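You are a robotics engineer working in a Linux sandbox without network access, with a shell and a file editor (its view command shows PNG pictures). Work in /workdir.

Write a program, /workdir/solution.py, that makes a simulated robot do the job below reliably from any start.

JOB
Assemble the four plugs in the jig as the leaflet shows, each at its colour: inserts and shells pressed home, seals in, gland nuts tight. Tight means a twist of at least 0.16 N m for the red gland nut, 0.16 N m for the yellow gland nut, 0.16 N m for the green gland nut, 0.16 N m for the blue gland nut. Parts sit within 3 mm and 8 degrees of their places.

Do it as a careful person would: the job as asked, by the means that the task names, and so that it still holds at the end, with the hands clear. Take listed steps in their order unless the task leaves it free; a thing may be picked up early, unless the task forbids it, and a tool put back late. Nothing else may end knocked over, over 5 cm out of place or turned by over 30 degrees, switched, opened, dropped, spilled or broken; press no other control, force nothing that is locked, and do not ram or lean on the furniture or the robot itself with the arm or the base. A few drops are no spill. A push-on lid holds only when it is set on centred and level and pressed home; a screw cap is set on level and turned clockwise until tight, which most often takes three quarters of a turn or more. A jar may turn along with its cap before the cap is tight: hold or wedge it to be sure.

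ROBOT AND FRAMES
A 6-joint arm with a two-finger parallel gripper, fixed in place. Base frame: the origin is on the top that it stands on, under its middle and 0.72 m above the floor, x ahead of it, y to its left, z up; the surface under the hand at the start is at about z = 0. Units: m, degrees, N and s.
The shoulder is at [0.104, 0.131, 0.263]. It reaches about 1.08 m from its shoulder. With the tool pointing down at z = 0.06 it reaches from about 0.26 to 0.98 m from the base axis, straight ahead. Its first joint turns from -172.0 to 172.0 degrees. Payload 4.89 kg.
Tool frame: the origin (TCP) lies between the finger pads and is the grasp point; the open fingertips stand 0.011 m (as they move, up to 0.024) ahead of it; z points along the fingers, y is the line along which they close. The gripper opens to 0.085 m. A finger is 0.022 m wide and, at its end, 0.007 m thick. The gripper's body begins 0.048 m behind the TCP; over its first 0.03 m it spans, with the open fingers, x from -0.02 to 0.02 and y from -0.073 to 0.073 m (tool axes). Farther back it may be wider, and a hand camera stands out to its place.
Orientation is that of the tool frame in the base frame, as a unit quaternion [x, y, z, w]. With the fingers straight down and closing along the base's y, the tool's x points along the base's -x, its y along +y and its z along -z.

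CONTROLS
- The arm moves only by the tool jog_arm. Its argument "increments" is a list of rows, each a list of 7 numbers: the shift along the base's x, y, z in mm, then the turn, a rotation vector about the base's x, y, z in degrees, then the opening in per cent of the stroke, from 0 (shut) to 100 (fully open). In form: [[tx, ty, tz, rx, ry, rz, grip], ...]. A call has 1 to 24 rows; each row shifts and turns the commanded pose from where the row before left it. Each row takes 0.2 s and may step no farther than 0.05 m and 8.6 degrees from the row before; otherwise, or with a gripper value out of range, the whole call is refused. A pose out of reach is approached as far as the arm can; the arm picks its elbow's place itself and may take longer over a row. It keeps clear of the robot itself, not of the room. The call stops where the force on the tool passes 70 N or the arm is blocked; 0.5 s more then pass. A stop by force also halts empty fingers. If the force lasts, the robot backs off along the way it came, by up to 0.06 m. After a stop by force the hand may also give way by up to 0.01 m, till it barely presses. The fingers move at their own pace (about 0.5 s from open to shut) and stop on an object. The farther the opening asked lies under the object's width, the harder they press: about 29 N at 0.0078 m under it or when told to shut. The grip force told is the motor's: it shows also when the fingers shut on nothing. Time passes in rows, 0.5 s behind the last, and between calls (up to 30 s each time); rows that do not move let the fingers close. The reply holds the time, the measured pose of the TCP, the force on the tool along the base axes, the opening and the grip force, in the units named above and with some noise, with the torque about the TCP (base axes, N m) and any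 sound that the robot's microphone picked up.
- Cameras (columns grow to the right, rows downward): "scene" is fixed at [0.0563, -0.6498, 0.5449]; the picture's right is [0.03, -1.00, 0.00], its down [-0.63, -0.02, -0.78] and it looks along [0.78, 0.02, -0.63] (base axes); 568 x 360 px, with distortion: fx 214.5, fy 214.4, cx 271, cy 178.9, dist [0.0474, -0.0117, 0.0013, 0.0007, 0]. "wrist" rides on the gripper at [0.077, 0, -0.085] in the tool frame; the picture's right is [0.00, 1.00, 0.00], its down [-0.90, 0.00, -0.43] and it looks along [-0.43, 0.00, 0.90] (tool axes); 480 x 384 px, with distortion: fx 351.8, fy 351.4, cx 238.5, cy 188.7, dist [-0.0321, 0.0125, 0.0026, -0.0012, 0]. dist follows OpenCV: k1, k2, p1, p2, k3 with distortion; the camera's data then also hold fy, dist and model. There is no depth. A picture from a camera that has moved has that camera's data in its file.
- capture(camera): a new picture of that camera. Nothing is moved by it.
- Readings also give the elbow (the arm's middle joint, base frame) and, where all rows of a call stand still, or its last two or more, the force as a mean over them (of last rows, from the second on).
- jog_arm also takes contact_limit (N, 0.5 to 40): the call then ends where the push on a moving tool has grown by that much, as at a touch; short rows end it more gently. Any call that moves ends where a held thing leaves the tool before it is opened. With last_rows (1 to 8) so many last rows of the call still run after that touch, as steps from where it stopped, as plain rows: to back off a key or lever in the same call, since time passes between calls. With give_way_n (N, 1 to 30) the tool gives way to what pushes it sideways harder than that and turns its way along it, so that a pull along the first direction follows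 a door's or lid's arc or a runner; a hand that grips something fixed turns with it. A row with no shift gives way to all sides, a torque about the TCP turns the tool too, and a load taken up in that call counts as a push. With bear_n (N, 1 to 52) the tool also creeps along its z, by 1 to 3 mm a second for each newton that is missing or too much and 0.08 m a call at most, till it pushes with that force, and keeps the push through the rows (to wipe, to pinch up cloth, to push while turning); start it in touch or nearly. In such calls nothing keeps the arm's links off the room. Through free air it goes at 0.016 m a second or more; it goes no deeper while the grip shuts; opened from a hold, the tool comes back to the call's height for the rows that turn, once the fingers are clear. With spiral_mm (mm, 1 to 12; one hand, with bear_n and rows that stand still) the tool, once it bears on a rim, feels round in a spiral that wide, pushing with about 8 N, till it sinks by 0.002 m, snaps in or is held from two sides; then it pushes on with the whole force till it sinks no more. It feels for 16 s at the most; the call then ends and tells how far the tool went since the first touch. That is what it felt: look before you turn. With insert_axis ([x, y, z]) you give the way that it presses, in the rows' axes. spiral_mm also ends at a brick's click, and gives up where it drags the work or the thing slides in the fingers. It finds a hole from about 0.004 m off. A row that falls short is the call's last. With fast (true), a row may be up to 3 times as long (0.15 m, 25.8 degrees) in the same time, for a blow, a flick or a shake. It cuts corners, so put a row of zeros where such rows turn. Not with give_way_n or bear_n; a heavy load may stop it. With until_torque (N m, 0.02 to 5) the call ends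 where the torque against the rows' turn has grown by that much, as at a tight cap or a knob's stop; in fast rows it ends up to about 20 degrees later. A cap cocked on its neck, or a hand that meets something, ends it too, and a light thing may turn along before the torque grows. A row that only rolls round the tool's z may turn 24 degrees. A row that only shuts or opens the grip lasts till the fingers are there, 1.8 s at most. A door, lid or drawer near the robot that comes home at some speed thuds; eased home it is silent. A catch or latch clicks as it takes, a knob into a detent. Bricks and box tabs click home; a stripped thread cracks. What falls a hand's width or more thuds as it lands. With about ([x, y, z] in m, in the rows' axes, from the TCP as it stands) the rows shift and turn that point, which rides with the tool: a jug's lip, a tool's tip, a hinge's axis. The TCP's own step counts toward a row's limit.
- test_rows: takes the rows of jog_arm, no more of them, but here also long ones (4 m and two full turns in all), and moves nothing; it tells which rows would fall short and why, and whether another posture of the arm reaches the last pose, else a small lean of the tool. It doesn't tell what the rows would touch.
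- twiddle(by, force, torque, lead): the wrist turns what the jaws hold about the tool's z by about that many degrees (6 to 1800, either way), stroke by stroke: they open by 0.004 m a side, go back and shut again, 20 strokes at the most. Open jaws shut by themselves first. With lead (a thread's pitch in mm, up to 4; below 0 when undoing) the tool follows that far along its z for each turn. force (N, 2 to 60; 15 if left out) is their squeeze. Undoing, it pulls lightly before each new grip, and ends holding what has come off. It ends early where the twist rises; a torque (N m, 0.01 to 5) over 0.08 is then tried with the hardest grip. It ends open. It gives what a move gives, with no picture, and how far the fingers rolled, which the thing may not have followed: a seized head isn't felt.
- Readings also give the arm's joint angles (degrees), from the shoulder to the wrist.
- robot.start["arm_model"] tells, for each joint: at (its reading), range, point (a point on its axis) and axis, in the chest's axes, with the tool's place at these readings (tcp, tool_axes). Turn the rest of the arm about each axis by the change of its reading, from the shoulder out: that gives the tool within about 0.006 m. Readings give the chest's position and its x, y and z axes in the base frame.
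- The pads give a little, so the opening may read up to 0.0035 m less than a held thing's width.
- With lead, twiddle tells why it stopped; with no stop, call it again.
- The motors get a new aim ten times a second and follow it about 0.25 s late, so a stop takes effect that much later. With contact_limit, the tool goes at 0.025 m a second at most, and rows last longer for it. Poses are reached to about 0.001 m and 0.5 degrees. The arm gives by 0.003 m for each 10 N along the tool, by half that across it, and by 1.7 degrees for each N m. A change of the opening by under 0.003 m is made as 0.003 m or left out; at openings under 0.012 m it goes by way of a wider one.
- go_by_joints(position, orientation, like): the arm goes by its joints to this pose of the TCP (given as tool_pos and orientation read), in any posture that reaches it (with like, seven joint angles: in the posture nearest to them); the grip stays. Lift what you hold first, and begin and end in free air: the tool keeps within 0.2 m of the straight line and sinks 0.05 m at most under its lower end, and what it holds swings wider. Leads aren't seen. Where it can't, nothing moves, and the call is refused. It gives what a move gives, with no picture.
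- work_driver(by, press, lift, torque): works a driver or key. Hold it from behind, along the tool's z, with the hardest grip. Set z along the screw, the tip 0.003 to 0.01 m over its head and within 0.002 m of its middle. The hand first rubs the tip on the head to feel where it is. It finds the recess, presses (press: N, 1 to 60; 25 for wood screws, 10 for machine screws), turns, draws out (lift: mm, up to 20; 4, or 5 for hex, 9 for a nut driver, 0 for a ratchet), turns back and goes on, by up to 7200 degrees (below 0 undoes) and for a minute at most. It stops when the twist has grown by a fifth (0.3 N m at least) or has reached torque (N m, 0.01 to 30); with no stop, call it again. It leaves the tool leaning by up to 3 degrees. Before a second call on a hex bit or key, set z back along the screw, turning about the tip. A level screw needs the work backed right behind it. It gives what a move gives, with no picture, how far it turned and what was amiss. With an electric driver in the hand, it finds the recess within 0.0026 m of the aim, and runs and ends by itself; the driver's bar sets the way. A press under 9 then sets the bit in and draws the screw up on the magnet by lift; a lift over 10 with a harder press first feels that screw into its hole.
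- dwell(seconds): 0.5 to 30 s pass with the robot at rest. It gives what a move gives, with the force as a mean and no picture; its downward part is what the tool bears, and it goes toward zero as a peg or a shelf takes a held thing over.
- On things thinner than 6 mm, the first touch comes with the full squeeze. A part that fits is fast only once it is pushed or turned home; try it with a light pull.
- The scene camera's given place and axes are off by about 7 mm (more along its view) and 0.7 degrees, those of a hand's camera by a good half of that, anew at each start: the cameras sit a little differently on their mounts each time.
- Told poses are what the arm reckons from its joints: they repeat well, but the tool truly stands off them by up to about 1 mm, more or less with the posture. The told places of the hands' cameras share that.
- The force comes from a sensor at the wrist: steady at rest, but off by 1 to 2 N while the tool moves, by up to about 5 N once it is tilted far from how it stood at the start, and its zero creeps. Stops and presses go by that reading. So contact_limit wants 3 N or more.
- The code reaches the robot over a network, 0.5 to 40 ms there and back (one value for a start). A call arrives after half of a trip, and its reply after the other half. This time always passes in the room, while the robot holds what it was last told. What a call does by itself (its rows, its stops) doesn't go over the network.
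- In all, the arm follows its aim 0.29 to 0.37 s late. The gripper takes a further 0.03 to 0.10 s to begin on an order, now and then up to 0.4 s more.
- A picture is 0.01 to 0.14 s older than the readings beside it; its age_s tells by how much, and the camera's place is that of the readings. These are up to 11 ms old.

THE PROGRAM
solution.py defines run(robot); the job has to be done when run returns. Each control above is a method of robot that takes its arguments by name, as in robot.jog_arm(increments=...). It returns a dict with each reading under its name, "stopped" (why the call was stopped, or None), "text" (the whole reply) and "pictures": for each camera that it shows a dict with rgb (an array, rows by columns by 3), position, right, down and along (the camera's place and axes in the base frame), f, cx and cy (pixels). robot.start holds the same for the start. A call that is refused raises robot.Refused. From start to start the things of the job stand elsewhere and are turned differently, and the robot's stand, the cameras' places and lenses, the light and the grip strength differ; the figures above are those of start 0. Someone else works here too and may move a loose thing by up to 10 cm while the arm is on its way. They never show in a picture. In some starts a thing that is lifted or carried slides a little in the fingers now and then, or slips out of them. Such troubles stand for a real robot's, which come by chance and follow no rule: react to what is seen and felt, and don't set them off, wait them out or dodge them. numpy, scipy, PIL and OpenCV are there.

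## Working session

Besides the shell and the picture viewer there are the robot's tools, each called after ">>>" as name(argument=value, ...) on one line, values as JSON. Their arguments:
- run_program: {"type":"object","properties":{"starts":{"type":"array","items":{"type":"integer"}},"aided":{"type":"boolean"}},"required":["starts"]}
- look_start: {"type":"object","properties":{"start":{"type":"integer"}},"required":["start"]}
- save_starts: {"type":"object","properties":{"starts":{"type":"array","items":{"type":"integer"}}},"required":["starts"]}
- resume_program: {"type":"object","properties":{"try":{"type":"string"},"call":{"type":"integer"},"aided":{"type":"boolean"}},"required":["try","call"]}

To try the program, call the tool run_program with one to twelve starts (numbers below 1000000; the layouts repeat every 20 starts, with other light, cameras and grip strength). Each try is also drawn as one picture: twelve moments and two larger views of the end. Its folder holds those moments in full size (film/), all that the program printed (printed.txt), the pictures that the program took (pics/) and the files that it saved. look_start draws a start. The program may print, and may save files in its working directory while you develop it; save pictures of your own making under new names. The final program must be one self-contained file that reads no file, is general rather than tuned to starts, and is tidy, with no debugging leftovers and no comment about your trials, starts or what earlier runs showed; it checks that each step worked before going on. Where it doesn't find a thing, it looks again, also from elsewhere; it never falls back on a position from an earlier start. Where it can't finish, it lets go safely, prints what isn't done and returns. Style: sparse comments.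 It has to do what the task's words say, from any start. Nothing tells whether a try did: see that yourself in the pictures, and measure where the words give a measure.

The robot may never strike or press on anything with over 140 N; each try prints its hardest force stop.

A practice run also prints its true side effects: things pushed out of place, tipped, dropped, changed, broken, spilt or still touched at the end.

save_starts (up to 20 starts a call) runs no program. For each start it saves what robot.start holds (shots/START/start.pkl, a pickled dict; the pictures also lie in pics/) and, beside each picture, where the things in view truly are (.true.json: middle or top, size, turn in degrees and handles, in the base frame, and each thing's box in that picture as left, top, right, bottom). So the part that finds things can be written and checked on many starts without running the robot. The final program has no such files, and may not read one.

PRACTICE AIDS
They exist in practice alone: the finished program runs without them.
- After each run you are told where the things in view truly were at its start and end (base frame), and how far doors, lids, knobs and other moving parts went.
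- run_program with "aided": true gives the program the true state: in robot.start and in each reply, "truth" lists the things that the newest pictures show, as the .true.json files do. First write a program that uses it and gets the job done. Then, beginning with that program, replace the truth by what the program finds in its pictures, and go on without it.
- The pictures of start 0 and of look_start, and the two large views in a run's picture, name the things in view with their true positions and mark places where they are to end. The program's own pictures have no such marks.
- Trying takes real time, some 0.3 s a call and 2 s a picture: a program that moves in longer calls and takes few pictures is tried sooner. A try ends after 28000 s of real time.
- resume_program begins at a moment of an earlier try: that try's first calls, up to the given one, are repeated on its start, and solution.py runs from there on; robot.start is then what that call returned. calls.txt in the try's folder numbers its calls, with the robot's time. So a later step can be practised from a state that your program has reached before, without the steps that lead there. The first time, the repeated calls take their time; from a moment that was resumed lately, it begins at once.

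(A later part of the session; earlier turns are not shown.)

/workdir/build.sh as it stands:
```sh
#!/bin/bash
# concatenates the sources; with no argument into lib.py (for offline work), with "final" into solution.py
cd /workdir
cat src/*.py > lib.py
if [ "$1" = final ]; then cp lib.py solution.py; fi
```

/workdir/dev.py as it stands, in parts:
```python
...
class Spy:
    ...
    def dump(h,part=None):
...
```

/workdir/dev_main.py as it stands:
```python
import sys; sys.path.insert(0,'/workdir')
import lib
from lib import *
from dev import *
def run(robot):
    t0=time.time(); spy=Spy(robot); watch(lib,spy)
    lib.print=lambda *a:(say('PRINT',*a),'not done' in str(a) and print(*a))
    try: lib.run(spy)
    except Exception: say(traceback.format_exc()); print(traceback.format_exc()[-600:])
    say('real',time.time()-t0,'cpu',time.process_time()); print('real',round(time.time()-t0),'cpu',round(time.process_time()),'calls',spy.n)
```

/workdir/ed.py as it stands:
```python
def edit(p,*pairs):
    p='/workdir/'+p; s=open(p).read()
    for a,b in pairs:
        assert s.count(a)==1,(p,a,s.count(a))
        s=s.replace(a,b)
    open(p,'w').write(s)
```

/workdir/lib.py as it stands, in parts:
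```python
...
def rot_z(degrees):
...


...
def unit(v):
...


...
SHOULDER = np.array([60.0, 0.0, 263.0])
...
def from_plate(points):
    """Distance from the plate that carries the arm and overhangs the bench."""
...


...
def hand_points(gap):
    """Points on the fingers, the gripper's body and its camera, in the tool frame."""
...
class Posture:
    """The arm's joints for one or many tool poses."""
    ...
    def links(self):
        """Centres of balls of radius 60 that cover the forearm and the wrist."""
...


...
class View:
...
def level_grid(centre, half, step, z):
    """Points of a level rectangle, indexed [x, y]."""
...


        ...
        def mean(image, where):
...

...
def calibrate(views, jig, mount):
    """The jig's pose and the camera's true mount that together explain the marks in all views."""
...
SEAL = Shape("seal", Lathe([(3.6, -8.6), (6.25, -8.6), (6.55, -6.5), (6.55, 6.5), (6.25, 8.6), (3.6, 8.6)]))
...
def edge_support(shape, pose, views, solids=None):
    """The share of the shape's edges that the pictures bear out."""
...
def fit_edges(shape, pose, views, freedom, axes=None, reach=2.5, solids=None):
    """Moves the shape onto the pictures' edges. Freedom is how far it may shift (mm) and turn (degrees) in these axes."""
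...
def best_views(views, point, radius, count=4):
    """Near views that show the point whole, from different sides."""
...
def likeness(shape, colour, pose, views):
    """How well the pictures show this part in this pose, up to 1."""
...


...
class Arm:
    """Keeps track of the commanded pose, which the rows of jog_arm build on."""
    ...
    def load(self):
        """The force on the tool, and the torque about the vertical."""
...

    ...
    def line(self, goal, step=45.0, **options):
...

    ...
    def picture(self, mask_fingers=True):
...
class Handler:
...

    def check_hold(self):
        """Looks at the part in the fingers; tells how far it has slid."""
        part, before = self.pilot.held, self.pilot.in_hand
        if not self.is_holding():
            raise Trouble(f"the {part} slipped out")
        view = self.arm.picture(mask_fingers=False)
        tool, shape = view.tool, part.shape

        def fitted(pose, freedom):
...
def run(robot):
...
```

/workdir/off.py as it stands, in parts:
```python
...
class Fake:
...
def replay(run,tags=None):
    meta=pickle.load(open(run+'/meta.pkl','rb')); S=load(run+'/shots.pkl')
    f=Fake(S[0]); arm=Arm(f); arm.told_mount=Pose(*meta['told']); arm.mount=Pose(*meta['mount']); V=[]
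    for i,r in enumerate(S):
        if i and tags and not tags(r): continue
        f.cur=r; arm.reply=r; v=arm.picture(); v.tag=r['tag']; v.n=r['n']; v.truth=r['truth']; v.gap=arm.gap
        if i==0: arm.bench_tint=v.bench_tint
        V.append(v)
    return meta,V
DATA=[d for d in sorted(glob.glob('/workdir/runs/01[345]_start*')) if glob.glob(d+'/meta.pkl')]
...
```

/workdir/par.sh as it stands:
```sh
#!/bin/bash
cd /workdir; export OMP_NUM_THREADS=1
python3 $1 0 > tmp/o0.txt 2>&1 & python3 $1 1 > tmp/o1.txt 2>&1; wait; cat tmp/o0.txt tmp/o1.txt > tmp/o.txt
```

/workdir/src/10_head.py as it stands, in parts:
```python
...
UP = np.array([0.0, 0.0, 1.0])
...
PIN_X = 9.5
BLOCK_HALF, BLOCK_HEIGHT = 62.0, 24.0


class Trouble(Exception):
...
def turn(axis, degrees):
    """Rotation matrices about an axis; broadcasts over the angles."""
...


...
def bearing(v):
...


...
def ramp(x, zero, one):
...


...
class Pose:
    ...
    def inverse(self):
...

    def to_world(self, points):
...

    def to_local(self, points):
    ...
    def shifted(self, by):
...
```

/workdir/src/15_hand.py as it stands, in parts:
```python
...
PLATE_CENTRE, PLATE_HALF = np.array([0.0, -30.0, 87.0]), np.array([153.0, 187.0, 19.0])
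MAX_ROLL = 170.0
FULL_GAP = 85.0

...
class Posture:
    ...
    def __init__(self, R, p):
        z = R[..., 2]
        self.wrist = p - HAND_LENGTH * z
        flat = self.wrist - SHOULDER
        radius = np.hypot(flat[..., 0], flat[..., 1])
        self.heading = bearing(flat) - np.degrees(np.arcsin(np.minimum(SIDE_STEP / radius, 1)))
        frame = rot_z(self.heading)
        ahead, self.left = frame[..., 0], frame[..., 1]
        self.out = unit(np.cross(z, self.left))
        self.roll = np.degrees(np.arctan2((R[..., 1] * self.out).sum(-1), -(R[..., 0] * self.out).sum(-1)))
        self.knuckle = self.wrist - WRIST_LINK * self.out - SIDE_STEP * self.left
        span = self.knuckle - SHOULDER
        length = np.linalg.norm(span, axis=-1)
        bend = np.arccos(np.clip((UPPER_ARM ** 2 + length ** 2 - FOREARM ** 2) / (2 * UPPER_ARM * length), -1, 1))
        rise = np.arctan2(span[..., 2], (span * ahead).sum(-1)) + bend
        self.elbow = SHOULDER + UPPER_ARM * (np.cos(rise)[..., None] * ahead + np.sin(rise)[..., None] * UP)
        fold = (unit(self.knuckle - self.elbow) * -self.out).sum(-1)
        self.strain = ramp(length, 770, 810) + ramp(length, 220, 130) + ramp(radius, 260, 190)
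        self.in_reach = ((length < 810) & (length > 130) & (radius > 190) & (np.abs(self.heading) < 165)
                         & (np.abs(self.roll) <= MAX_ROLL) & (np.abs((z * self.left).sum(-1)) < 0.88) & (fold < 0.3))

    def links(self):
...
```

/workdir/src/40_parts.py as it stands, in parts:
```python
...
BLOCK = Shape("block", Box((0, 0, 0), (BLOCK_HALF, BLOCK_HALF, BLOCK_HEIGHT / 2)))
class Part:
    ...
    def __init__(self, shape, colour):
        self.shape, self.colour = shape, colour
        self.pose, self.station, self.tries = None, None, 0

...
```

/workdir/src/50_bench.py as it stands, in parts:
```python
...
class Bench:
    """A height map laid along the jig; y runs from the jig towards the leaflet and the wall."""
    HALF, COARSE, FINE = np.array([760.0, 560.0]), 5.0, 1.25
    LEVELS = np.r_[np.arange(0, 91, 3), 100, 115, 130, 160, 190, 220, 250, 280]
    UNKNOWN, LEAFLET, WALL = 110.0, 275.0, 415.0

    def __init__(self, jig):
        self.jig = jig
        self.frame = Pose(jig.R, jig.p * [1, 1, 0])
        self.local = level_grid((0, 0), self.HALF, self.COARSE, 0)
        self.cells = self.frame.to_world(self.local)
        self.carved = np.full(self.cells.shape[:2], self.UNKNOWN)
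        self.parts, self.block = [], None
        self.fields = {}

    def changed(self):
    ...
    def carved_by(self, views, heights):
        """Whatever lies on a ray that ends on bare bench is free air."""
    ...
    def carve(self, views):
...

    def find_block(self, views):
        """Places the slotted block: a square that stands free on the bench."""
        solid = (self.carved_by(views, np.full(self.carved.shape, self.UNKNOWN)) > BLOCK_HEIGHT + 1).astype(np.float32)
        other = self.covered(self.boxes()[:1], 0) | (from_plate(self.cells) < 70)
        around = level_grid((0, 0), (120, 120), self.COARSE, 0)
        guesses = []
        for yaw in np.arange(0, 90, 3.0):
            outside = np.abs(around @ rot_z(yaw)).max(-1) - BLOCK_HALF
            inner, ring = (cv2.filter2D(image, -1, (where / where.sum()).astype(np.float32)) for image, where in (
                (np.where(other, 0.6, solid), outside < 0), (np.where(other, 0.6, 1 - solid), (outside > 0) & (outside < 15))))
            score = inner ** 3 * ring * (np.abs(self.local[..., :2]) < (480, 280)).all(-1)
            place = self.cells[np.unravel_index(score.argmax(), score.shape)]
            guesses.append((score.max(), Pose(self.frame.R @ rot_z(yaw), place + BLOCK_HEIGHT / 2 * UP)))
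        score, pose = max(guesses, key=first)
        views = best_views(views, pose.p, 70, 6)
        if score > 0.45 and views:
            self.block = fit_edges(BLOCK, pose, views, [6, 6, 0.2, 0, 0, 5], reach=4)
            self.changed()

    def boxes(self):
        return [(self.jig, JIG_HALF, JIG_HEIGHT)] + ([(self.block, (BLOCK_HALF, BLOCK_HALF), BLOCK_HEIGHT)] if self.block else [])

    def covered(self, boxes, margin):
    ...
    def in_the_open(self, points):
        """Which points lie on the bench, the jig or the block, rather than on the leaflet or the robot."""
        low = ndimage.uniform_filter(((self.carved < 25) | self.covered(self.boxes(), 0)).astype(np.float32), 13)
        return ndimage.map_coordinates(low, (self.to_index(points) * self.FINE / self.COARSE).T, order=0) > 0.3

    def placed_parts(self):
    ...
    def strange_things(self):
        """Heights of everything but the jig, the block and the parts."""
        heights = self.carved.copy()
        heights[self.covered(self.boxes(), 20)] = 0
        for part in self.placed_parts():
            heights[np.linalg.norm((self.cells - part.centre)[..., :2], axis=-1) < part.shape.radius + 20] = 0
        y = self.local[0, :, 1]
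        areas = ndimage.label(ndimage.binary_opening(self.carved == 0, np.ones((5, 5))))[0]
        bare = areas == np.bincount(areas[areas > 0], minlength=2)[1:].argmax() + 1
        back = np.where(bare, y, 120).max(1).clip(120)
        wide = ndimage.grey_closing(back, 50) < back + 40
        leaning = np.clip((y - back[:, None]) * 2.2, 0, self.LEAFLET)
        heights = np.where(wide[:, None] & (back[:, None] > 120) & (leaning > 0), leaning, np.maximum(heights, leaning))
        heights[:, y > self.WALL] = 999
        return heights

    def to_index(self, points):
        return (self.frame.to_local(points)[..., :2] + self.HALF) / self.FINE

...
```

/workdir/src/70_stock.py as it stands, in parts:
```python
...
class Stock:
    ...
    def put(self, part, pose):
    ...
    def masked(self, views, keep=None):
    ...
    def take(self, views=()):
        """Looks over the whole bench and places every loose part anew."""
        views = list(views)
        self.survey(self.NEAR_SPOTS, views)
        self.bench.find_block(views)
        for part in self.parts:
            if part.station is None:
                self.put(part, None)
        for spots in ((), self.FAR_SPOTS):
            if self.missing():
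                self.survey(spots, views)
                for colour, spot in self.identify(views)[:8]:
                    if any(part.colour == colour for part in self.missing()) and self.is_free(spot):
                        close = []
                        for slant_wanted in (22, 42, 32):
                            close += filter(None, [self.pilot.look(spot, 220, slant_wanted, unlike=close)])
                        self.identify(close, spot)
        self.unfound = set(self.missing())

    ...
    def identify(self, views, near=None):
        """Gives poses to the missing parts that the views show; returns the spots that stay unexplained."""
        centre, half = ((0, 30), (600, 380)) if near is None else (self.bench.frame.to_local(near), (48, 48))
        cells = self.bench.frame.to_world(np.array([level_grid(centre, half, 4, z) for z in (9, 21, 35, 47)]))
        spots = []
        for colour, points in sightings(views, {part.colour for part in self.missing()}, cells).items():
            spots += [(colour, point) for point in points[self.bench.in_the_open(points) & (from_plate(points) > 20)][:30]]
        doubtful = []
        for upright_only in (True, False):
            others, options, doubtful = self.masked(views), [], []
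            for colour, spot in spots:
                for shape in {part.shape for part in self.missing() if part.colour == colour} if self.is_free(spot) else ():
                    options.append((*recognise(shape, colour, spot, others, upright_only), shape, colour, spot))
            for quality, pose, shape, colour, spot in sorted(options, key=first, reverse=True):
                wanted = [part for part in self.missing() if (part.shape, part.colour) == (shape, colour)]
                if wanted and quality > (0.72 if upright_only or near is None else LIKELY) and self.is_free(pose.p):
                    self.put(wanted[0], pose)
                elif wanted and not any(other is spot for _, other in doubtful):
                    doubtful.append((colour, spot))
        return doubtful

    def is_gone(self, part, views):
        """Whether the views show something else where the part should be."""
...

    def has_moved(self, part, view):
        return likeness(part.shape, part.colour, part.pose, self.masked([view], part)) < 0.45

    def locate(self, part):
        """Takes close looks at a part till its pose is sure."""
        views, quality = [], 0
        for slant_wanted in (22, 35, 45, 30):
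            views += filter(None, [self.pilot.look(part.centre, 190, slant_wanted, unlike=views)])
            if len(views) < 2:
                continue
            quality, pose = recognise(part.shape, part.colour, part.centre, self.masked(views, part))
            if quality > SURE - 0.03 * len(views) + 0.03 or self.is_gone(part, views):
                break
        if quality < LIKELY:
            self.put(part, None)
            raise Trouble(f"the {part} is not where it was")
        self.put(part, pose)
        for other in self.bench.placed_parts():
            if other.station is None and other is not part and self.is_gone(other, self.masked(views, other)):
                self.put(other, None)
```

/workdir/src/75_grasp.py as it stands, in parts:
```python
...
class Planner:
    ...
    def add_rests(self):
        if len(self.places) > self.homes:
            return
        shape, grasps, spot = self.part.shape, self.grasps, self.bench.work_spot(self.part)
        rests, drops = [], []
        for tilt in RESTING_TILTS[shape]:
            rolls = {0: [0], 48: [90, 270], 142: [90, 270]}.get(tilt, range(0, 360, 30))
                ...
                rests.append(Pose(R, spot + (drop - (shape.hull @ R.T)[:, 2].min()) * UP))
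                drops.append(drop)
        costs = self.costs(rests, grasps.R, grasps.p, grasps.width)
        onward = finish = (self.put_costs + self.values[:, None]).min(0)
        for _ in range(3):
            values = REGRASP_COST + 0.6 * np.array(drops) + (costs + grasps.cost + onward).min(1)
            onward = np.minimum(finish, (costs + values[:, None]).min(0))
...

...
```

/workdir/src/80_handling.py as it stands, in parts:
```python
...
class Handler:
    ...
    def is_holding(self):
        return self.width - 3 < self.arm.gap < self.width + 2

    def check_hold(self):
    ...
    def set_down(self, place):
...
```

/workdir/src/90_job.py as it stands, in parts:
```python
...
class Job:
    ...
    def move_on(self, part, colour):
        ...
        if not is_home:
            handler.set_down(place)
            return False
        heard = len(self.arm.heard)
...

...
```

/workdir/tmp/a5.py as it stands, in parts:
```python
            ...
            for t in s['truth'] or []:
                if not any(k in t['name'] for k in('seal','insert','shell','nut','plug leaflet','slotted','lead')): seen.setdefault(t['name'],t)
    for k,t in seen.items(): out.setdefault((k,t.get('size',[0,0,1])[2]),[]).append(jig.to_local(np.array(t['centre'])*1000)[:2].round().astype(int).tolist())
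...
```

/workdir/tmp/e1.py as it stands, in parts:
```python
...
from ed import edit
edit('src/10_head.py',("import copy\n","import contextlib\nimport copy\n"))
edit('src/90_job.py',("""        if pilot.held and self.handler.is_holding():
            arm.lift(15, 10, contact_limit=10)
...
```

>>> run_program(starts=[8,1], aided=true)

```text
start 8: the program ran to its end; ended at 25 s after 2500 calls; force stops 0; side effects: none; picture: runs/019_start8/film.png
truly, at the start (base frame, m): cord seal middle [0.416, -0.618, 0.009], turned 123.0 degrees; cord seal middle [0.332, -0.773, 0.009], turned -38.0 degrees; cord seal middle [0.485, -0.828, 0.009], turned -137.0 degrees; cord seal middle [0.48, -0.886, 0.009], turned -145.0 degrees; red pin insert middle [0.141, -0.248, 0.019], turned 41.0 degrees; red plug shell middle [0.103, -0.712, 0.022], turned -140.0 degrees; red gland nut middle [0.441, -0.274, 0.011], turned -86.0 degrees; yellow pin insert middle [0.133, -0.353, 0.027], turned -59.0 degrees; yellow plug shell middle [0.322, -0.845, 0.022], turned -95.0 degrees; yellow gland nut middle [0.411, -0.401, 0.011], turned -82.0 degrees; green pin insert middle [0.343, -0.381, 0.022], turned 36.0 degrees; green plug shell middle [0.227, -0.8, 0.022], turned -28.0 degrees; green gland nut middle [0.407, -0.339, 0.011], turned -110.0 degrees; blue pin insert middle [0.167, -0.41, 0.027], turned -59.0 degrees; blue plug shell middle [0.378, -0.684, 0.022], turned -11.0 degrees; blue gland nut middle [0.447, -0.178, 0.011], turned 154.0 degrees
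truly, at the end (base frame, m): cord seal middle [0.416, -0.618, 0.009], turned 123.0 degrees; cord seal middle [0.332, -0.773, 0.009], turned -38.0 degrees; cord seal middle [0.485, -0.828, 0.009], turned -137.0 degrees; cord seal middle [0.48, -0.886, 0.009], turned -145.0 degrees; red pin insert middle [0.141, -0.248, 0.019], turned 41.0 degrees; red plug shell middle [0.103, -0.712, 0.022], turned -140.0 degrees; red gland nut middle [0.441, -0.274, 0.011], turned -86.0 degrees; yellow pin insert middle [0.133, -0.353, 0.027], turned -59.0 degrees; yellow plug shell middle [0.322, -0.845, 0.022], turned -95.0 degrees; yellow gland nut middle [0.411, -0.401, 0.011], turned -82.0 degrees; green pin insert middle [0.343, -0.381, 0.022], turned 36.0 degrees; green plug shell middle [0.227, -0.8, 0.022], turned -28.0 degrees; green gland nut middle [0.407, -0.339, 0.011], turned -110.0 degrees; blue pin insert middle [0.167, -0.41, 0.027], turned -59.0 degrees; blue plug shell middle [0.378, -0.684, 0.022], turned -11.0 degrees; blue gland nut middle [0.447, -0.178, 0.011], turned 154.0 degrees
2500 310

start 1: the program ran to its end; ended at 31 s after 2500 calls; force stops 0; side effects: none; picture: runs/019_start1/film.png
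truly, at the start (base frame, m): cord seal middle [0.258, -0.25, 0.009], turned 133.0 degrees; red pin insert middle [0.867, -0.281, 0.019], turned -94.0 degrees; red plug shell middle [0.272, -0.111, 0.022], turned -31.0 degrees; red gland nut middle [0.807, -0.452, 0.011], turned 77.0 degrees; yellow pin insert middle [0.855, -0.131, 0.022], turned -135.0 degrees; yellow plug shell middle [0.144, -0.308, 0.022], turned -95.0 degrees; yellow gland nut middle [0.649, -0.307, 0.011], turned 153.0 degrees; green pin insert middle [0.708, -0.302, 0.026], turned -175.0 degrees; green plug shell middle [0.213, -0.196, 0.022], turned -165.0 degrees; green gland nut middle [0.772, -0.355, 0.011], turned -82.0 degrees; blue pin insert middle [0.656, -0.17, 0.022], turned -14.0 degrees; blue plug shell middle [0.264, -0.394, 0.022], turned -177.0 degrees; blue gland nut middle [0.836, -0.351, 0.011], turned 107.0 degrees
truly, at the end (base frame, m): cord seal middle [0.258, -0.25, 0.009], turned 133.0 degrees; red pin insert middle [0.867, -0.281, 0.019], turned -94.0 degrees; red plug shell middle [0.272, -0.111, 0.022], turned -31.0 degrees; red gland nut middle [0.807, -0.452, 0.011], turned 77.0 degrees; yellow pin insert middle [0.855, -0.131, 0.022], turned -135.0 degrees; yellow plug shell middle [0.144, -0.308, 0.022], turned -95.0 degrees; yellow gland nut middle [0.649, -0.307, 0.011], turned 153.0 degrees; green pin insert middle [0.708, -0.302, 0.026], turned -175.0 degrees; green plug shell middle [0.213, -0.196, 0.022], turned -165.0 degrees; green gland nut middle [0.772, -0.355, 0.011], turned -82.0 degrees; blue pin insert middle [0.656, -0.17, 0.022], turned -14.0 degrees; blue plug shell middle [0.264, -0.394, 0.022], turned -177.0 degrees; blue gland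 nut middle [0.836, -0.351, 0.011], turned 107.0 degrees
2500 300
```

```bash
cd /workdir; cp dev_main.py solution.py; cat > tmp/b1.py <<'EOF'
import sys; sys.path.insert(0,'/workdir')
from lib import *
import pickle,collections
import matplotlib
EOF
python3 tmp/b1.py 2>&1 | tail -1; cat > tmp/b1.py <<'EOF'
import sys; sys.path.insert(0,'/workdir')
from lib import *
import pickle,collections
np.set_printoptions(precision=2,suppress=True,linewidth=170)
good=[];bad=[];C=collections.Counter()
for s in(8,1):
    for way,txt in pickle.load(open(f'runs/019_start{s}/tests.pkl','rb')):
        n=len(way)
        if txt:
            m=re.search(r'\(row (\d+): ([^;]*);',txt); n=int(m[1])-1; C[m[2]]+=1
            if 'body' in m[2]: bad.append(way[n])
        good+=way[max(n-4,0):n]
print(C)
def F(L):
    R=np.array([a for a,b in L]); p=np.array([b for a,b in L]); return R,p,Posture(R,p)
Rg,pg,G=F(good); Rb,pb,B=F(bad)
pickle.dump((Rg,pg,Rb,pb),open('tmp/gb.pkl','wb'))
def feats(R,p,P):
    z=R[...,2]; fore=unit(P.knuckle-P.elbow)
    q5=np.degrees(np.arcsin((z*P.left).sum(-1)))
    q4=np.degrees(np.arctan2((np.cross(fore,P.out)*P.left).sum(-1),(fore*P.out).sum(-1)))
    L=np.linalg.norm(P.knuckle-SHOULDER,axis=1)
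    hand=from_plate(hand_points(85)@R.transpose(0,2,1)+p[:,None]).min(1)
    return np.c_[q4,q5,P.roll,L,hand,from_plate(P.links()).min(1),P.heading,P.in_reach]
fg,fb=feats(Rg,pg,G),feats(Rb,pb,B)
print('q4 q5 roll L hand links heading ok'); print(np.percentile(fg,[0,1,10,50,90,99,100],axis=0)); print(np.percentile(fb,[0,1,10,50,90,99,100],axis=0))
im=np.full((480,1440,3),255,np.uint8)
for f,c,r in((fg,(180,220,180),1),(fb,(0,0,255),2)):
    for x in f:
        cv2.circle(im,(int(240+x[0]*1.3),int(240+x[1]*3.4)),r,c,-1); cv2.circle(im,(int(720+x[0]*1.3),int(240+x[2]*1.3)),r,c,-1); cv2.circle(im,(int(960+min(x[4],470)),int(min(x[3]*.58,470))),r,c,-1)
cv2.imwrite('tmp/m.png',im)
EOF
python3 tmp/b1.py
```

```text
ModuleNotFoundError: No module named 'matplotlib'
Counter({"the arm would meet the robot's body": 599, 'joint 3 at its end (1 is at the shoulder)': 11})
q4 q5 roll L hand links heading ok
[[-107.44  -61.53 -167.98  145.88    0.     84.64 -139.11    0.  ]
 [ -94.49  -53.64 -163.61  180.29   39.8   182.77 -113.23    1.  ]
 [ -66.02  -26.22 -129.11  265.87  134.12  270.78 -104.25    1.  ]
 [ -29.59   -0.42    1.4   467.14  298.31  400.38  -56.92    1.  ]
 [   9.22   23.36  131.43  671.02  495.26  485.17   -0.1     1.  ]
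 [  41.99   49.22  163.77  783.04  598.4   523.82   21.55    1.  ]
 [  74.27   61.32  167.97  820.75  669.96  542.71   37.54    1.  ]]
[[-102.31  -61.07 -167.87  131.03    0.     91.69 -149.69    1.  ]
 [ -91.88  -57.16 -158.17  135.07    3.48  177.07 -121.79    1.  ]
 [ -63.07  -12.26 -124.07  249.51  124.57  273.72 -117.32    1.  ]
 [ -25.12    7.28   -6.93  411.81  236.05  402.41 -111.82    1.  ]
 [   7.28   31.14  115.67  572.9   385.48  466.52 -105.34    1.  ]
 [  24.67   51.05  153.52  687.66  457.65  488.55  -12.49    1.  ]
 [  32.38   61.35  165.61  711.56  506.66  496.45   17.95    1.  ]]
```

View /workdir/tmp/m.png

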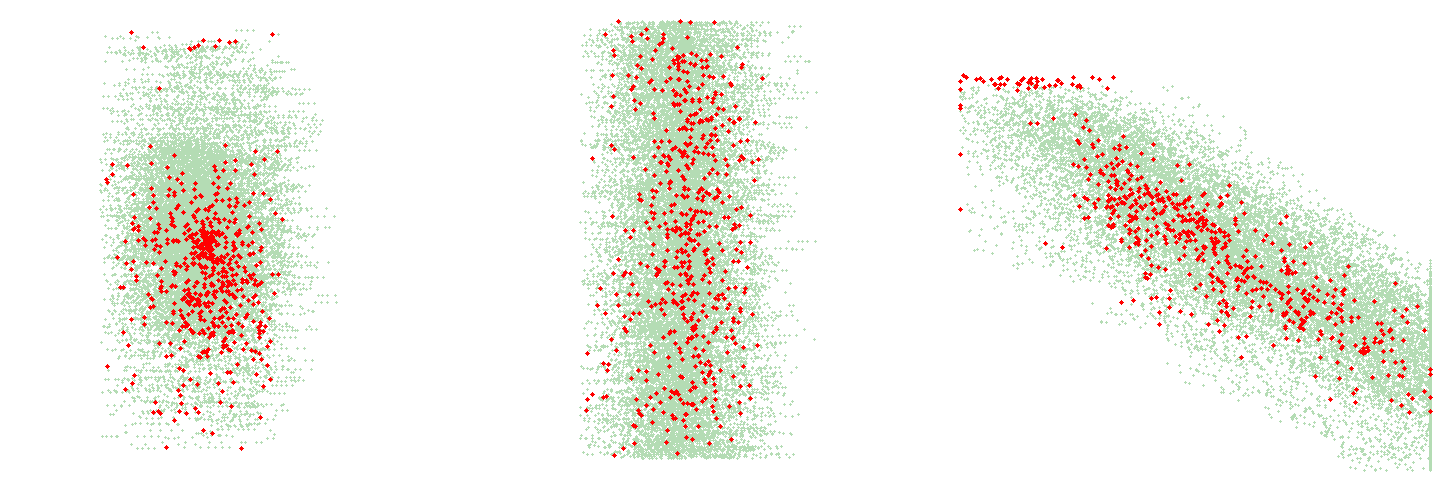

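```bash
cd /workdir; cat > tmp/b2.py <<'EOF'
import sys; sys.path.insert(0,'/workdir')
from lib import *
import pickle
np.set_printoptions(precision=1,suppress=True,linewidth=170)
Rg,pg,Rb,pb=pickle.load(open('tmp/gb.pkl','rb'))
def feats(R,p):
    P=Posture(R,p); u=P.elbow-SHOULDER; ahead=rot_z(P.heading)[...,0]
    return np.c_[P.heading,np.degrees(np.arctan2(u[:,2],(u*ahead).sum(1))),np.linalg.norm(P.knuckle-SHOULDER,axis=1),from_plate(hand_points(85)@R.transpose(0,2,1)+p[:,None]).min(1),np.hypot(*(P.wrist-SHOULDER)[:,:2].T)]
fg,fb=feats(Rg,pg),feats(Rb,pb)
im=np.full((520,700,3),255,np.uint8)
for h in range(-150,-79,10): cv2.line(im,((h+155)*9,0),((h+155)*9,520),(220,220,220)); cv2.putText(im,str(h),((h+155)*9,12),0,.4,(0,0,0))
for e in range(20,150,20): cv2.line(im,(0,560-e*4),(700,560-e*4),(220,220,220)); cv2.putText(im,str(e),(0,560-e*4),0,.4,(0,0,0))
for f,c,r in((fg,(120,200,120),1),(fb[fb[:,2]>155],(0,0,255),2)):
    for x in f: cv2.circle(im,(int((x[0]+155)*9),int(560-x[1]*4)),r,c,-1)
cv2.imwrite('tmp/m.png',im)
o=fb[(fb[:,0]>-100)]; print(len(o),'L of others',np.sort(o[:,2]).round()); print(o[o[:,2]>150])
EOF
python3 tmp/b2.py
```

```text
56 L of others [133. 133. 134. 135. 135. 135. 136. 136. 137. 137. 137. 137. 138. 138. 138. 139. 140. 142. 143. 143. 145. 145. 147. 147. 147. 147. 147. 149. 150. 151. 152. 152. 152.
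 152. 155. 182. 188. 204. 235. 243. 254. 256. 267. 273. 278. 282. 302. 312. 345. 361. 483. 503. 548. 609. 635. 690.]
[[-80.3  92.6 150.3  75.9 258.2]
 [-78.9  56.1 361.3   0.  429.1]
 [-80.6  83.6 345.1 148.1 435.5]
 [-28.1 124.4 278.2 162.1 261.8]
 [-47.4 100.  281.6 151.3 319.4]
 [-59.9 113.  301.8 171.1 300.4]
 [-21.2  91.1 204.4  93.6 309.3]
 [-59.1 130.5 254.1 166.9 235. ]
 [-85.6  43.2 609.3 403.2 720.5]
 [-84.4  57.6 151.6  85.  282.7]
 [-53.9 112.2 235.3 163.7 252.7]
 [-26.3  64.4 503.4 382.2 598.4]
 [-58.9  39.4 689.6 370.9 757.4]
 [-63.4  79.9 150.7 120.4 269.4]
 [-12.5  68.2 483.2 370.6 568.1]
 [-54.3  73.  187.6   0.  311.2]
 [-72.2  75.9 155.    0.  286. ]
 [-49.2  63.9 181.7   0.  307.4]
 [-91.8  99.5 151.9  39.  261.1]
 [-76.6  76.1 266.9   0.  378.1]
 [-71.5 126.9 256.2 154.3 239.4]
 [-63.6  47.9 547.6 398.2 642.3]
 [-47.8 100.1 242.6 117.4 325.1]
 [-86.9  88.3 152.  147.5 273.1]
 [-54.2  49.3 635.4 444.9 731.9]
 [-59.4  71.7 152.5  68.2 282.1]
 [-27.8  91.7 311.8 156.7 372.1]
 [-17.8  99.  272.8 156.4 334.3]]
```

View /workdir/tmp/m.png

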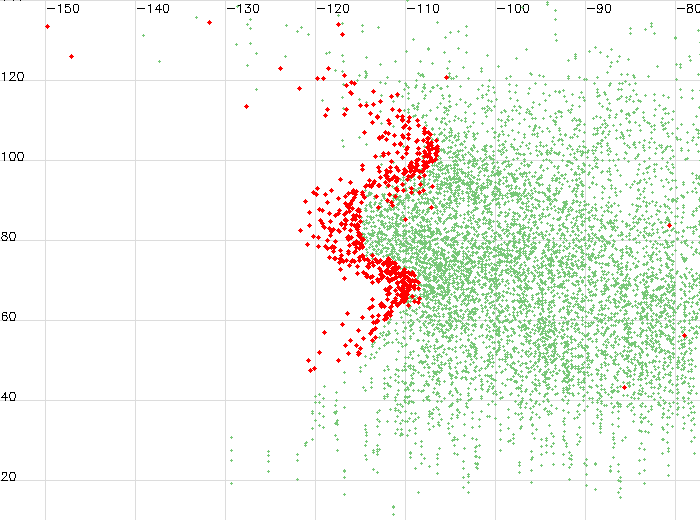

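```bash
cd /workdir
cat > tmp/e2.py <<'EOF'
import sys; sys.path.insert(0,'/workdir')
from ed import edit
edit('src/10_head.py',("BLOCK_HALF, BLOCK_HEIGHT = 62.0, 24.0\n","BLOCK_HALF, BLOCK_HEIGHT = 62.0, 24.0\nLEAFLET_HALF, LEAFLET_HEIGHT, LEAFLET_SLOPE = 210.0, 275.0, 2.0\n"))
edit('src/15_hand.py',("MAX_ROLL = 170.0\n","""# The first joint's limit at the camera mast, by the slope of the upper arm.
MAST_SLOPES, MAST_HEADINGS = (30, 50, 64, 72, 78, 88, 98, 108, 120), (-127, -115, -107.5, -107.5, -113, -113, -105.5, -105.5, -112)
MAX_ROLL = 170.0
"""),
("""        self.strain = ramp(length, 770, 810) + ramp(length, 220, 130) + ramp(radius, 260, 190)
        self.in_reach = ((length < 810) & (length > 130) & (radius > 190) & (np.abs(self.heading) < 165)
                         & (np.abs(self.roll) <= MAX_ROLL) & (np.abs((z * self.left).sum(-1)) < 0.88) & (fold < 0.3))
""","""        from_mast = self.heading - np.interp(np.degrees(rise), MAST_SLOPES, MAST_HEADINGS)
        self.strain = ramp(length, 770, 810) + ramp(length, 220, 155) + ramp(radius, 260, 190) + 0.5 * ramp(from_mast, 4, 0)
        self.in_reach = ((length < 810) & (length > 155) & (radius > 190) & (from_mast > 0) & (self.heading < 100)
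                         & (np.abs(self.roll) <= MAX_ROLL) & (np.abs((z * self.left).sum(-1)) < 0.83) & (fold < 0.3))
"""))
s=open('src/50_bench.py').read()
a=s.index("    def find_block"); b=s.index("    def boxes")
s=s[:a]+'''    def match(self, solid, ignored, yaws, outside):
        """Where a footprint fits best: solid within, free round it. Outside tells how far points lie beyond it."""
        around = level_grid((0, 0), (250, 120), self.COARSE, 0)
        guesses = []
        for yaw in yaws:
            beyond = outside(*(around @ rot_z(yaw)).transpose(2, 0, 1)[:2])
            inner, ring = (cv2.filter2D(np.where(ignored, 0.6, image), -1, where / where.sum())
                           for image, where in ((solid, beyond < 0), (~solid, (beyond > 0) & (beyond < 15))))
            score = inner ** 3 * ring * (np.abs(self.local[..., :2]) < (480, 280)).all(-1)
            guesses.append((score.max(), Pose(self.frame.R @ rot_z(yaw), self.cells[np.unravel_index(score.argmax(), score.shape)])))
        return max(guesses, key=first)

    def find_furnishings(self, views):
        """Places the leaflet by its foot, and the slotted block."""
        heights = self.carved_by(views, np.full(self.carved.shape, self.UNKNOWN))
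        x, y = np.moveaxis(self.local[..., :2], -1, 0)
        score, foot = self.match(heights > 0, (y < 100) | (y > 320) | (np.abs(x) > 400), np.arange(-12, 12.1, 0.5),
                                 lambda x, y: np.where(y > 25, 99, np.maximum(np.abs(x) - LEAFLET_HALF, -y)))
        if score > 0.6:
            self.leaflet, self.leaflet_half = foot, LEAFLET_HALF
        ignored = self.covered(self.boxes()[:1], 0) | (from_plate(self.cells) < 70)
        score, pose = self.match(heights > BLOCK_HEIGHT + 1, ignored, np.arange(0, 90, 3.0), lambda x, y: np.maximum(np.abs(x), np.abs(y)) - BLOCK_HALF)
        views = best_views(views, pose.p, 70, 6)
        if score > 0.45 and views:
            self.block = fit_edges(BLOCK, pose.shifted(BLOCK_HEIGHT / 2 * UP), views, [6, 6, 0.2, 0, 0, 5], reach=4)
        self.changed()

    def behind_leaflet(self, points, margin):
        x, y = np.moveaxis(self.leaflet.to_local(points)[..., :2], -1, 0)
        return np.where(np.abs(x) < self.leaflet_half + margin, np.maximum(y + margin, 0), 0)

'''+s[b:]
a=s.index("        heights = self.carved.copy()\n        heights[self.covered"); b=s.index("    def to_index")
s=s[:a]+'''        heights, y = self.carved.copy(), self.local[..., 1]
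        heights[ndimage.binary_opening(heights == self.UNKNOWN, np.ones((20, 20))) & (y > 150)] = LEAFLET_HEIGHT
        heights[self.covered(self.boxes(), 20) | (self.behind_leaflet(self.cells, 25) > 0)] = 0
        for part in self.placed_parts():
            heights[np.linalg.norm((self.cells - part.centre)[..., :2], axis=-1) < part.shape.radius + 20] = 0
        heights = np.maximum(heights, np.minimum(LEAFLET_SLOPE * self.behind_leaflet(self.cells, 9), LEAFLET_HEIGHT))
        heights[y > self.WALL] = 999
        return heights

'''+s[b:]
open('src/50_bench.py','w').write(s)
edit('src/50_bench.py',("UNKNOWN, LEAFLET, WALL = 110.0, 275.0, 415.0","UNKNOWN, WALL = 110.0, 415.0"),
("        self.parts, self.block = [], None\n","        self.parts, self.block = [], None\n        self.leaflet, self.leaflet_half = self.frame @ Pose(np.eye(3), [0, 145, 0]), LEAFLET_HALF + 110\n"),
("""        return ndimage.map_coordinates(low, (self.to_index(points) * self.FINE / self.COARSE).T, order=0) > 0.3
""","""        is_low = ndimage.map_coordinates(low, (self.to_index(points) * self.FINE / self.COARSE).T, order=0) > 0.3
        return is_low & (self.behind_leaflet(points, 0) < 3) & (from_plate(points) > 20)
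"""))
edit('src/70_stock.py',("""        self.bench.find_block(views)
        for part in self.parts:
            if part.station is None:
                self.put(part, None)
""","""        self.bench.find_furnishings(views)
        self.forget_gone(views)
"""),('"""Looks over the whole bench and places every loose part anew."""','"""Looks over the bench for the parts that have no place."""'),
("points[self.bench.in_the_open(points) & (from_plate(points) > 20)][:30]","points[self.bench.in_the_open(points)][:30]"),
("""        self.put(part, pose)
        for other in self.bench.placed_parts():
            if other.station is None and other is not part and self.is_gone(other, self.masked(views, other)):
                self.put(other, None)
""","""        self.put(part, pose)
        self.forget_gone(views, part)
"""),
("    def has_moved(","""    def forget_gone(self, views, keep=None):
        for part in self.bench.placed_parts():
            if part.station is None and part is not keep and self.is_gone(part, self.masked(views, part)):
                self.put(part, None)

    def has_moved("""))
edit('src/40_parts.py',("self.pose, self.station, self.tries = None, None, 0","self.pose, self.station, self.tries, self.rests = None, None, 0, []"))
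edit('src/75_grasp.py',("""        rests, drops = [], []
""","""        rests, extras = [], []
"""),("                drops.append(drop)\n","                extras.append(0.6 * drop + 3 * sum(R[:, 2] @ earlier.axis > 0.9 for earlier in self.part.rests))\n"),
("REGRASP_COST + 0.6 * np.array(drops) + (","REGRASP_COST + np.array(extras) + ("))
edit('src/90_job.py',("            handler.set_down(place)\n","            part.rests.append(place)\n            handler.set_down(place)\n"))
edit('src/80_handling.py',("        return self.width - 3 < self.arm.gap < self.width + 2\n","        return self.width - 3 < self.arm.gap < self.width + 2 and self.arm.reply[\"grasp_force\"] > 8\n"))
EOF
python3 tmp/e2.py; ./build.sh; cat > tmp/c1.py <<'EOF'
import sys; sys.path.insert(0,'/workdir')
from off import *
TR={}
for d in glob.glob('/workdir/runs/018_*'):
    with open(d+'/shots.pkl','rb') as f:
        for _ in range(25):
            for t in pickle.load(f)['truth'] or []:
                if t['name']=='plug leaflet': TR.setdefault(d.split('start')[1],t)
for d in DATA[int(sys.argv[1])::2]:
    meta,V=replay(d); b=Bench(Pose(*meta['jig'])); V=V[:15]; b.carve(V); sc=[]
    m=b.match; b.match=lambda *a:(lambda r:(sc.append(round(float(r[0]),2)),r)[1])(m(*a))
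    t0=time.time(); b.find_furnishings(V); dt=time.time()-t0
    t=next((t for t in meta['T'].values() if t['name']=='plug leaflet'),TR.get(d.split('start')[1]))
    e=''
    if t:
        P=Pose(rot_z(t['yaw']),np.array(t['centre'])*[1000,1000,0])@Pose(np.eye(3),[0,-96.5,0]); q=P.inverse()@b.leaflet; e=f"err {q.p[:2]} {bearing(q.R[:,0]):.1f}"
    t=next((t for t in meta['T'].values() if t['name']=='slotted block'),None)
    print(d[-7:],sc,b.frame.to_local(b.leaflet.p)[:2],e,'block',t and b.block and (b.block.p-np.array(t['centre'])*1000)[:2],f'{dt:.1f}s')
EOF
./par.sh tmp/c1.py; cat tmp/o.txt
```

```text
_start0 [0.95, 0.87] [  0. 205.] err [-2.2 -0.8] -1.3 block [-1.1  0.6] 1.1s
start11 [0.84, 0.83] [-15. 210.] err [-5.9 -0.1] -0.4 block [-0.3  1.1] 1.1s
start13 [1.0, 0.99] [ 15. 210.] err [ 2.2 -1.9] 0.4 block [-0.7 -0.7] 1.2s
start15 [0.95, 0.85] [130. 200.]  block None 1.2s
_start5 [1.0, 0.87] [-25. 175.]  block None 1.2s
_start9 [0.93, 0.86] [-20. 185.] err [1.  2.3] 1.2 block [-0.6 -0.4] 1.1s
start16 [0.91, 0.86] [ 45. 215.] err [7.6 4.8] 0.7 block [0.4 0.3] 1.1s
start18 [0.99, 0.87] [ 15. 200.]  block None 1.2s
_start3 [0.95, 0.94] [-35. 200.]  block None 1.2s
_start6 [0.87, 0.86] [115. 210.]  block None 1.2s
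_start1 [1.0, 0.93] [-60. 195.] err [3.2 3. ] -0.3 block [-0.4 -0.4] 1.2s
start12 [0.85, 0.82] [-20. 200.]  block None 1.2s
start14 [0.9, 0.88] [-15. 205.]  block None 1.1s
start19 [0.99, 0.88] [-10. 200.] err [ 0.1 -0.8] 1.2 block [-1.  -0.4] 1.1s
_start8 [1.0, 0.9] [ -5. 205.]  block None 1.1s
start10 [0.81, 0.87] [ 20. 205.] err [5.8 3.2] 1.3 block [-0.6 -0.2] 1.1s
start17 [0.93, 0.85] [ 65. 210.] err [2.4 0.5] 0.0 block [-0.9  0.6] 1.1s
_start2 [0.93, 0.85] [ 40. 205.] err [ 5.1 -0.1] 0.3 block [-0.4  0.5] 1.1s
_start4 [0.95, 0.94] [ 50. 205.] err [1.4 1.4] 0.3 block [0.1 0. ] 1.2s
_start7 [1.0, 0.93] [  5. 180.] err [ 2.4 -1. ] 0.2 block [-0.1  0.2] 1.2s
```

```bash
cd /workdir; python3 - <<'EOF'
import sys; sys.path.insert(0,'/workdir')
from ed import edit
edit('src/50_bench.py',("LEAFLET_HALF + 110","LEAFLET_HALF + 160"),("self.behind_leaflet(self.cells, 9)","self.behind_leaflet(self.cells, 12)"))
EOF
./build.sh; cat >> off.py <<'EOF'
def shots(run):
    with open(run+'/shots.pkl','rb') as f:
        while True:
            try: yield pickle.load(f)
            except EOFError: return
def replay2(run,want):
    """Views of a full try (recalibrated); want(shot) picks them."""
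    cal=[]; f=None
    def make(r):
        f.cur=r; arm.reply=r; v=arm.picture(mask_fingers=r['tag']!='check_hold'); v.tag=r['tag']; v.n=r['n']; v.truth=r['truth']; v.gap=arm.gap; return v
    for r in shots(run):
        if 'wrist' not in r['pictures']: continue
        if f is None: f=Fake(r); arm=Arm(f)
        if r['tag']=='':
            cal.append(make(r)); arm.bench_tint=cal[0].bench_tint; continue
        if cal:
            jig=Pose(*pickle.load(open([d for d in DATA if int(d.split('start')[1])==int(run.split('start')[1])%20][0]+'/meta.pkl','rb'))['jig'])
            jig,arm.mount=calibrate(cal,jig,arm.mount); cal=None
        if want(r): v=make(r); v.jig=jig; yield v
EOF
cat > tmp/c2.py <<'EOF'
import sys; sys.path.insert(0,'/workdir')
from off import *
np.set_printoptions(precision=2)
for d in sorted(glob.glob('/workdir/runs/018_*'))[int(sys.argv[1])::2]:
    rows=[]
    for v in replay2(d,lambda r:r['tag']=='check_hold' and r['opening']<0.016):
        t=min((t for t in v.truth if 'seal' in t['name']),key=lambda t:np.linalg.norm(np.array(t['centre'])*1000-v.tool.p))
        if t['tilt']>10: continue
        p=Pose(np.eye(3),v.tool.to_world(v.tool.to_local(np.array(t['centre'])*1000)*[0.3,0,1]))
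        fit=lambda p:fit_edges(SEAL,p,[v],[0.3,0.15,0.5,0,0.5,0],v.tool.R,1.0)
        p=fit(p); y=v.tool.R[:,1]
        alts=[p,*(fit(Pose(turn(y,a)@p.R,p.p)) for a in(-20,20)),*(fit(p.shifted(s*v.tool.axis)) for s in(-4,4)),*(fit(p.shifted(s*v.tool.R[:,0])) for s in(-3,3))]
        rows.append([[edge_support(SEAL,q,[v]),likeness(SEAL,'black',q,[v])] for q in alts])
    a=np.array(rows); print(d[-7:],len(a),'edge: true min/mean',a[:,0,0].min().round(2),a[:,0,0].mean().round(2),'alts',a[:,1:,0].mean(0),'| like',a[:,0,1].min().round(2),a[:,0,1].mean().round(2),a[:,1:,1].mean(0))
EOF
./par.sh tmp/c2.py; cat tmp/o.txt
```

```text
_start1 6 edge: true min/mean 0.35 0.44 alts [0.26 0.32 0.26 0.29 0.33 0.22] | like 0.46 0.56 [0.41 0.49 0.41 0.44 0.44 0.41]
_start2 10 edge: true min/mean 0.41 0.51 alts [0.32 0.33 0.32 0.32 0.38 0.24] | like 0.52 0.6 [0.44 0.5  0.44 0.46 0.46 0.42]
_start4 16 edge: true min/mean 0.39 0.47 alts [0.28 0.32 0.29 0.28 0.35 0.29] | like 0.54 0.58 [0.42 0.5  0.43 0.44 0.45 0.45]
_start6 8 edge: true min/mean 0.44 0.51 alts [0.3  0.41 0.3  0.37 0.41 0.3 ] | like 0.44 0.54 [0.38 0.49 0.39 0.44 0.43 0.41]
_start8 8 edge: true min/mean 0.34 0.48 alts [0.34 0.38 0.37 0.36 0.34 0.29] | like 0.42 0.56 [0.43 0.5  0.46 0.45 0.43 0.42]
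start11 8 edge: true min/mean 0.38 0.48 alts [0.3  0.39 0.32 0.34 0.38 0.29] | like 0.52 0.58 [0.42 0.53 0.44 0.47 0.46 0.45]
_start3 14 edge: true min/mean 0.36 0.44 alts [0.3  0.32 0.3  0.29 0.29 0.25] | like 0.41 0.52 [0.41 0.46 0.4  0.41 0.39 0.4 ]
_start5 14 edge: true min/mean 0.47 0.52 alts [0.3  0.37 0.28 0.31 0.38 0.25] | like 0.48 0.58 [0.42 0.5  0.4  0.43 0.44 0.41]
_start7 26 edge: true min/mean 0.28 0.46 alts [0.28 0.31 0.28 0.3  0.34 0.22] | like 0.49 0.57 [0.43 0.49 0.42 0.46 0.44 0.42]
_start9 18 edge: true min/mean 0.37 0.49 alts [0.31 0.39 0.39 0.31 0.36 0.25] | like 0.47 0.57 [0.43 0.52 0.48 0.45 0.46 0.42]
```

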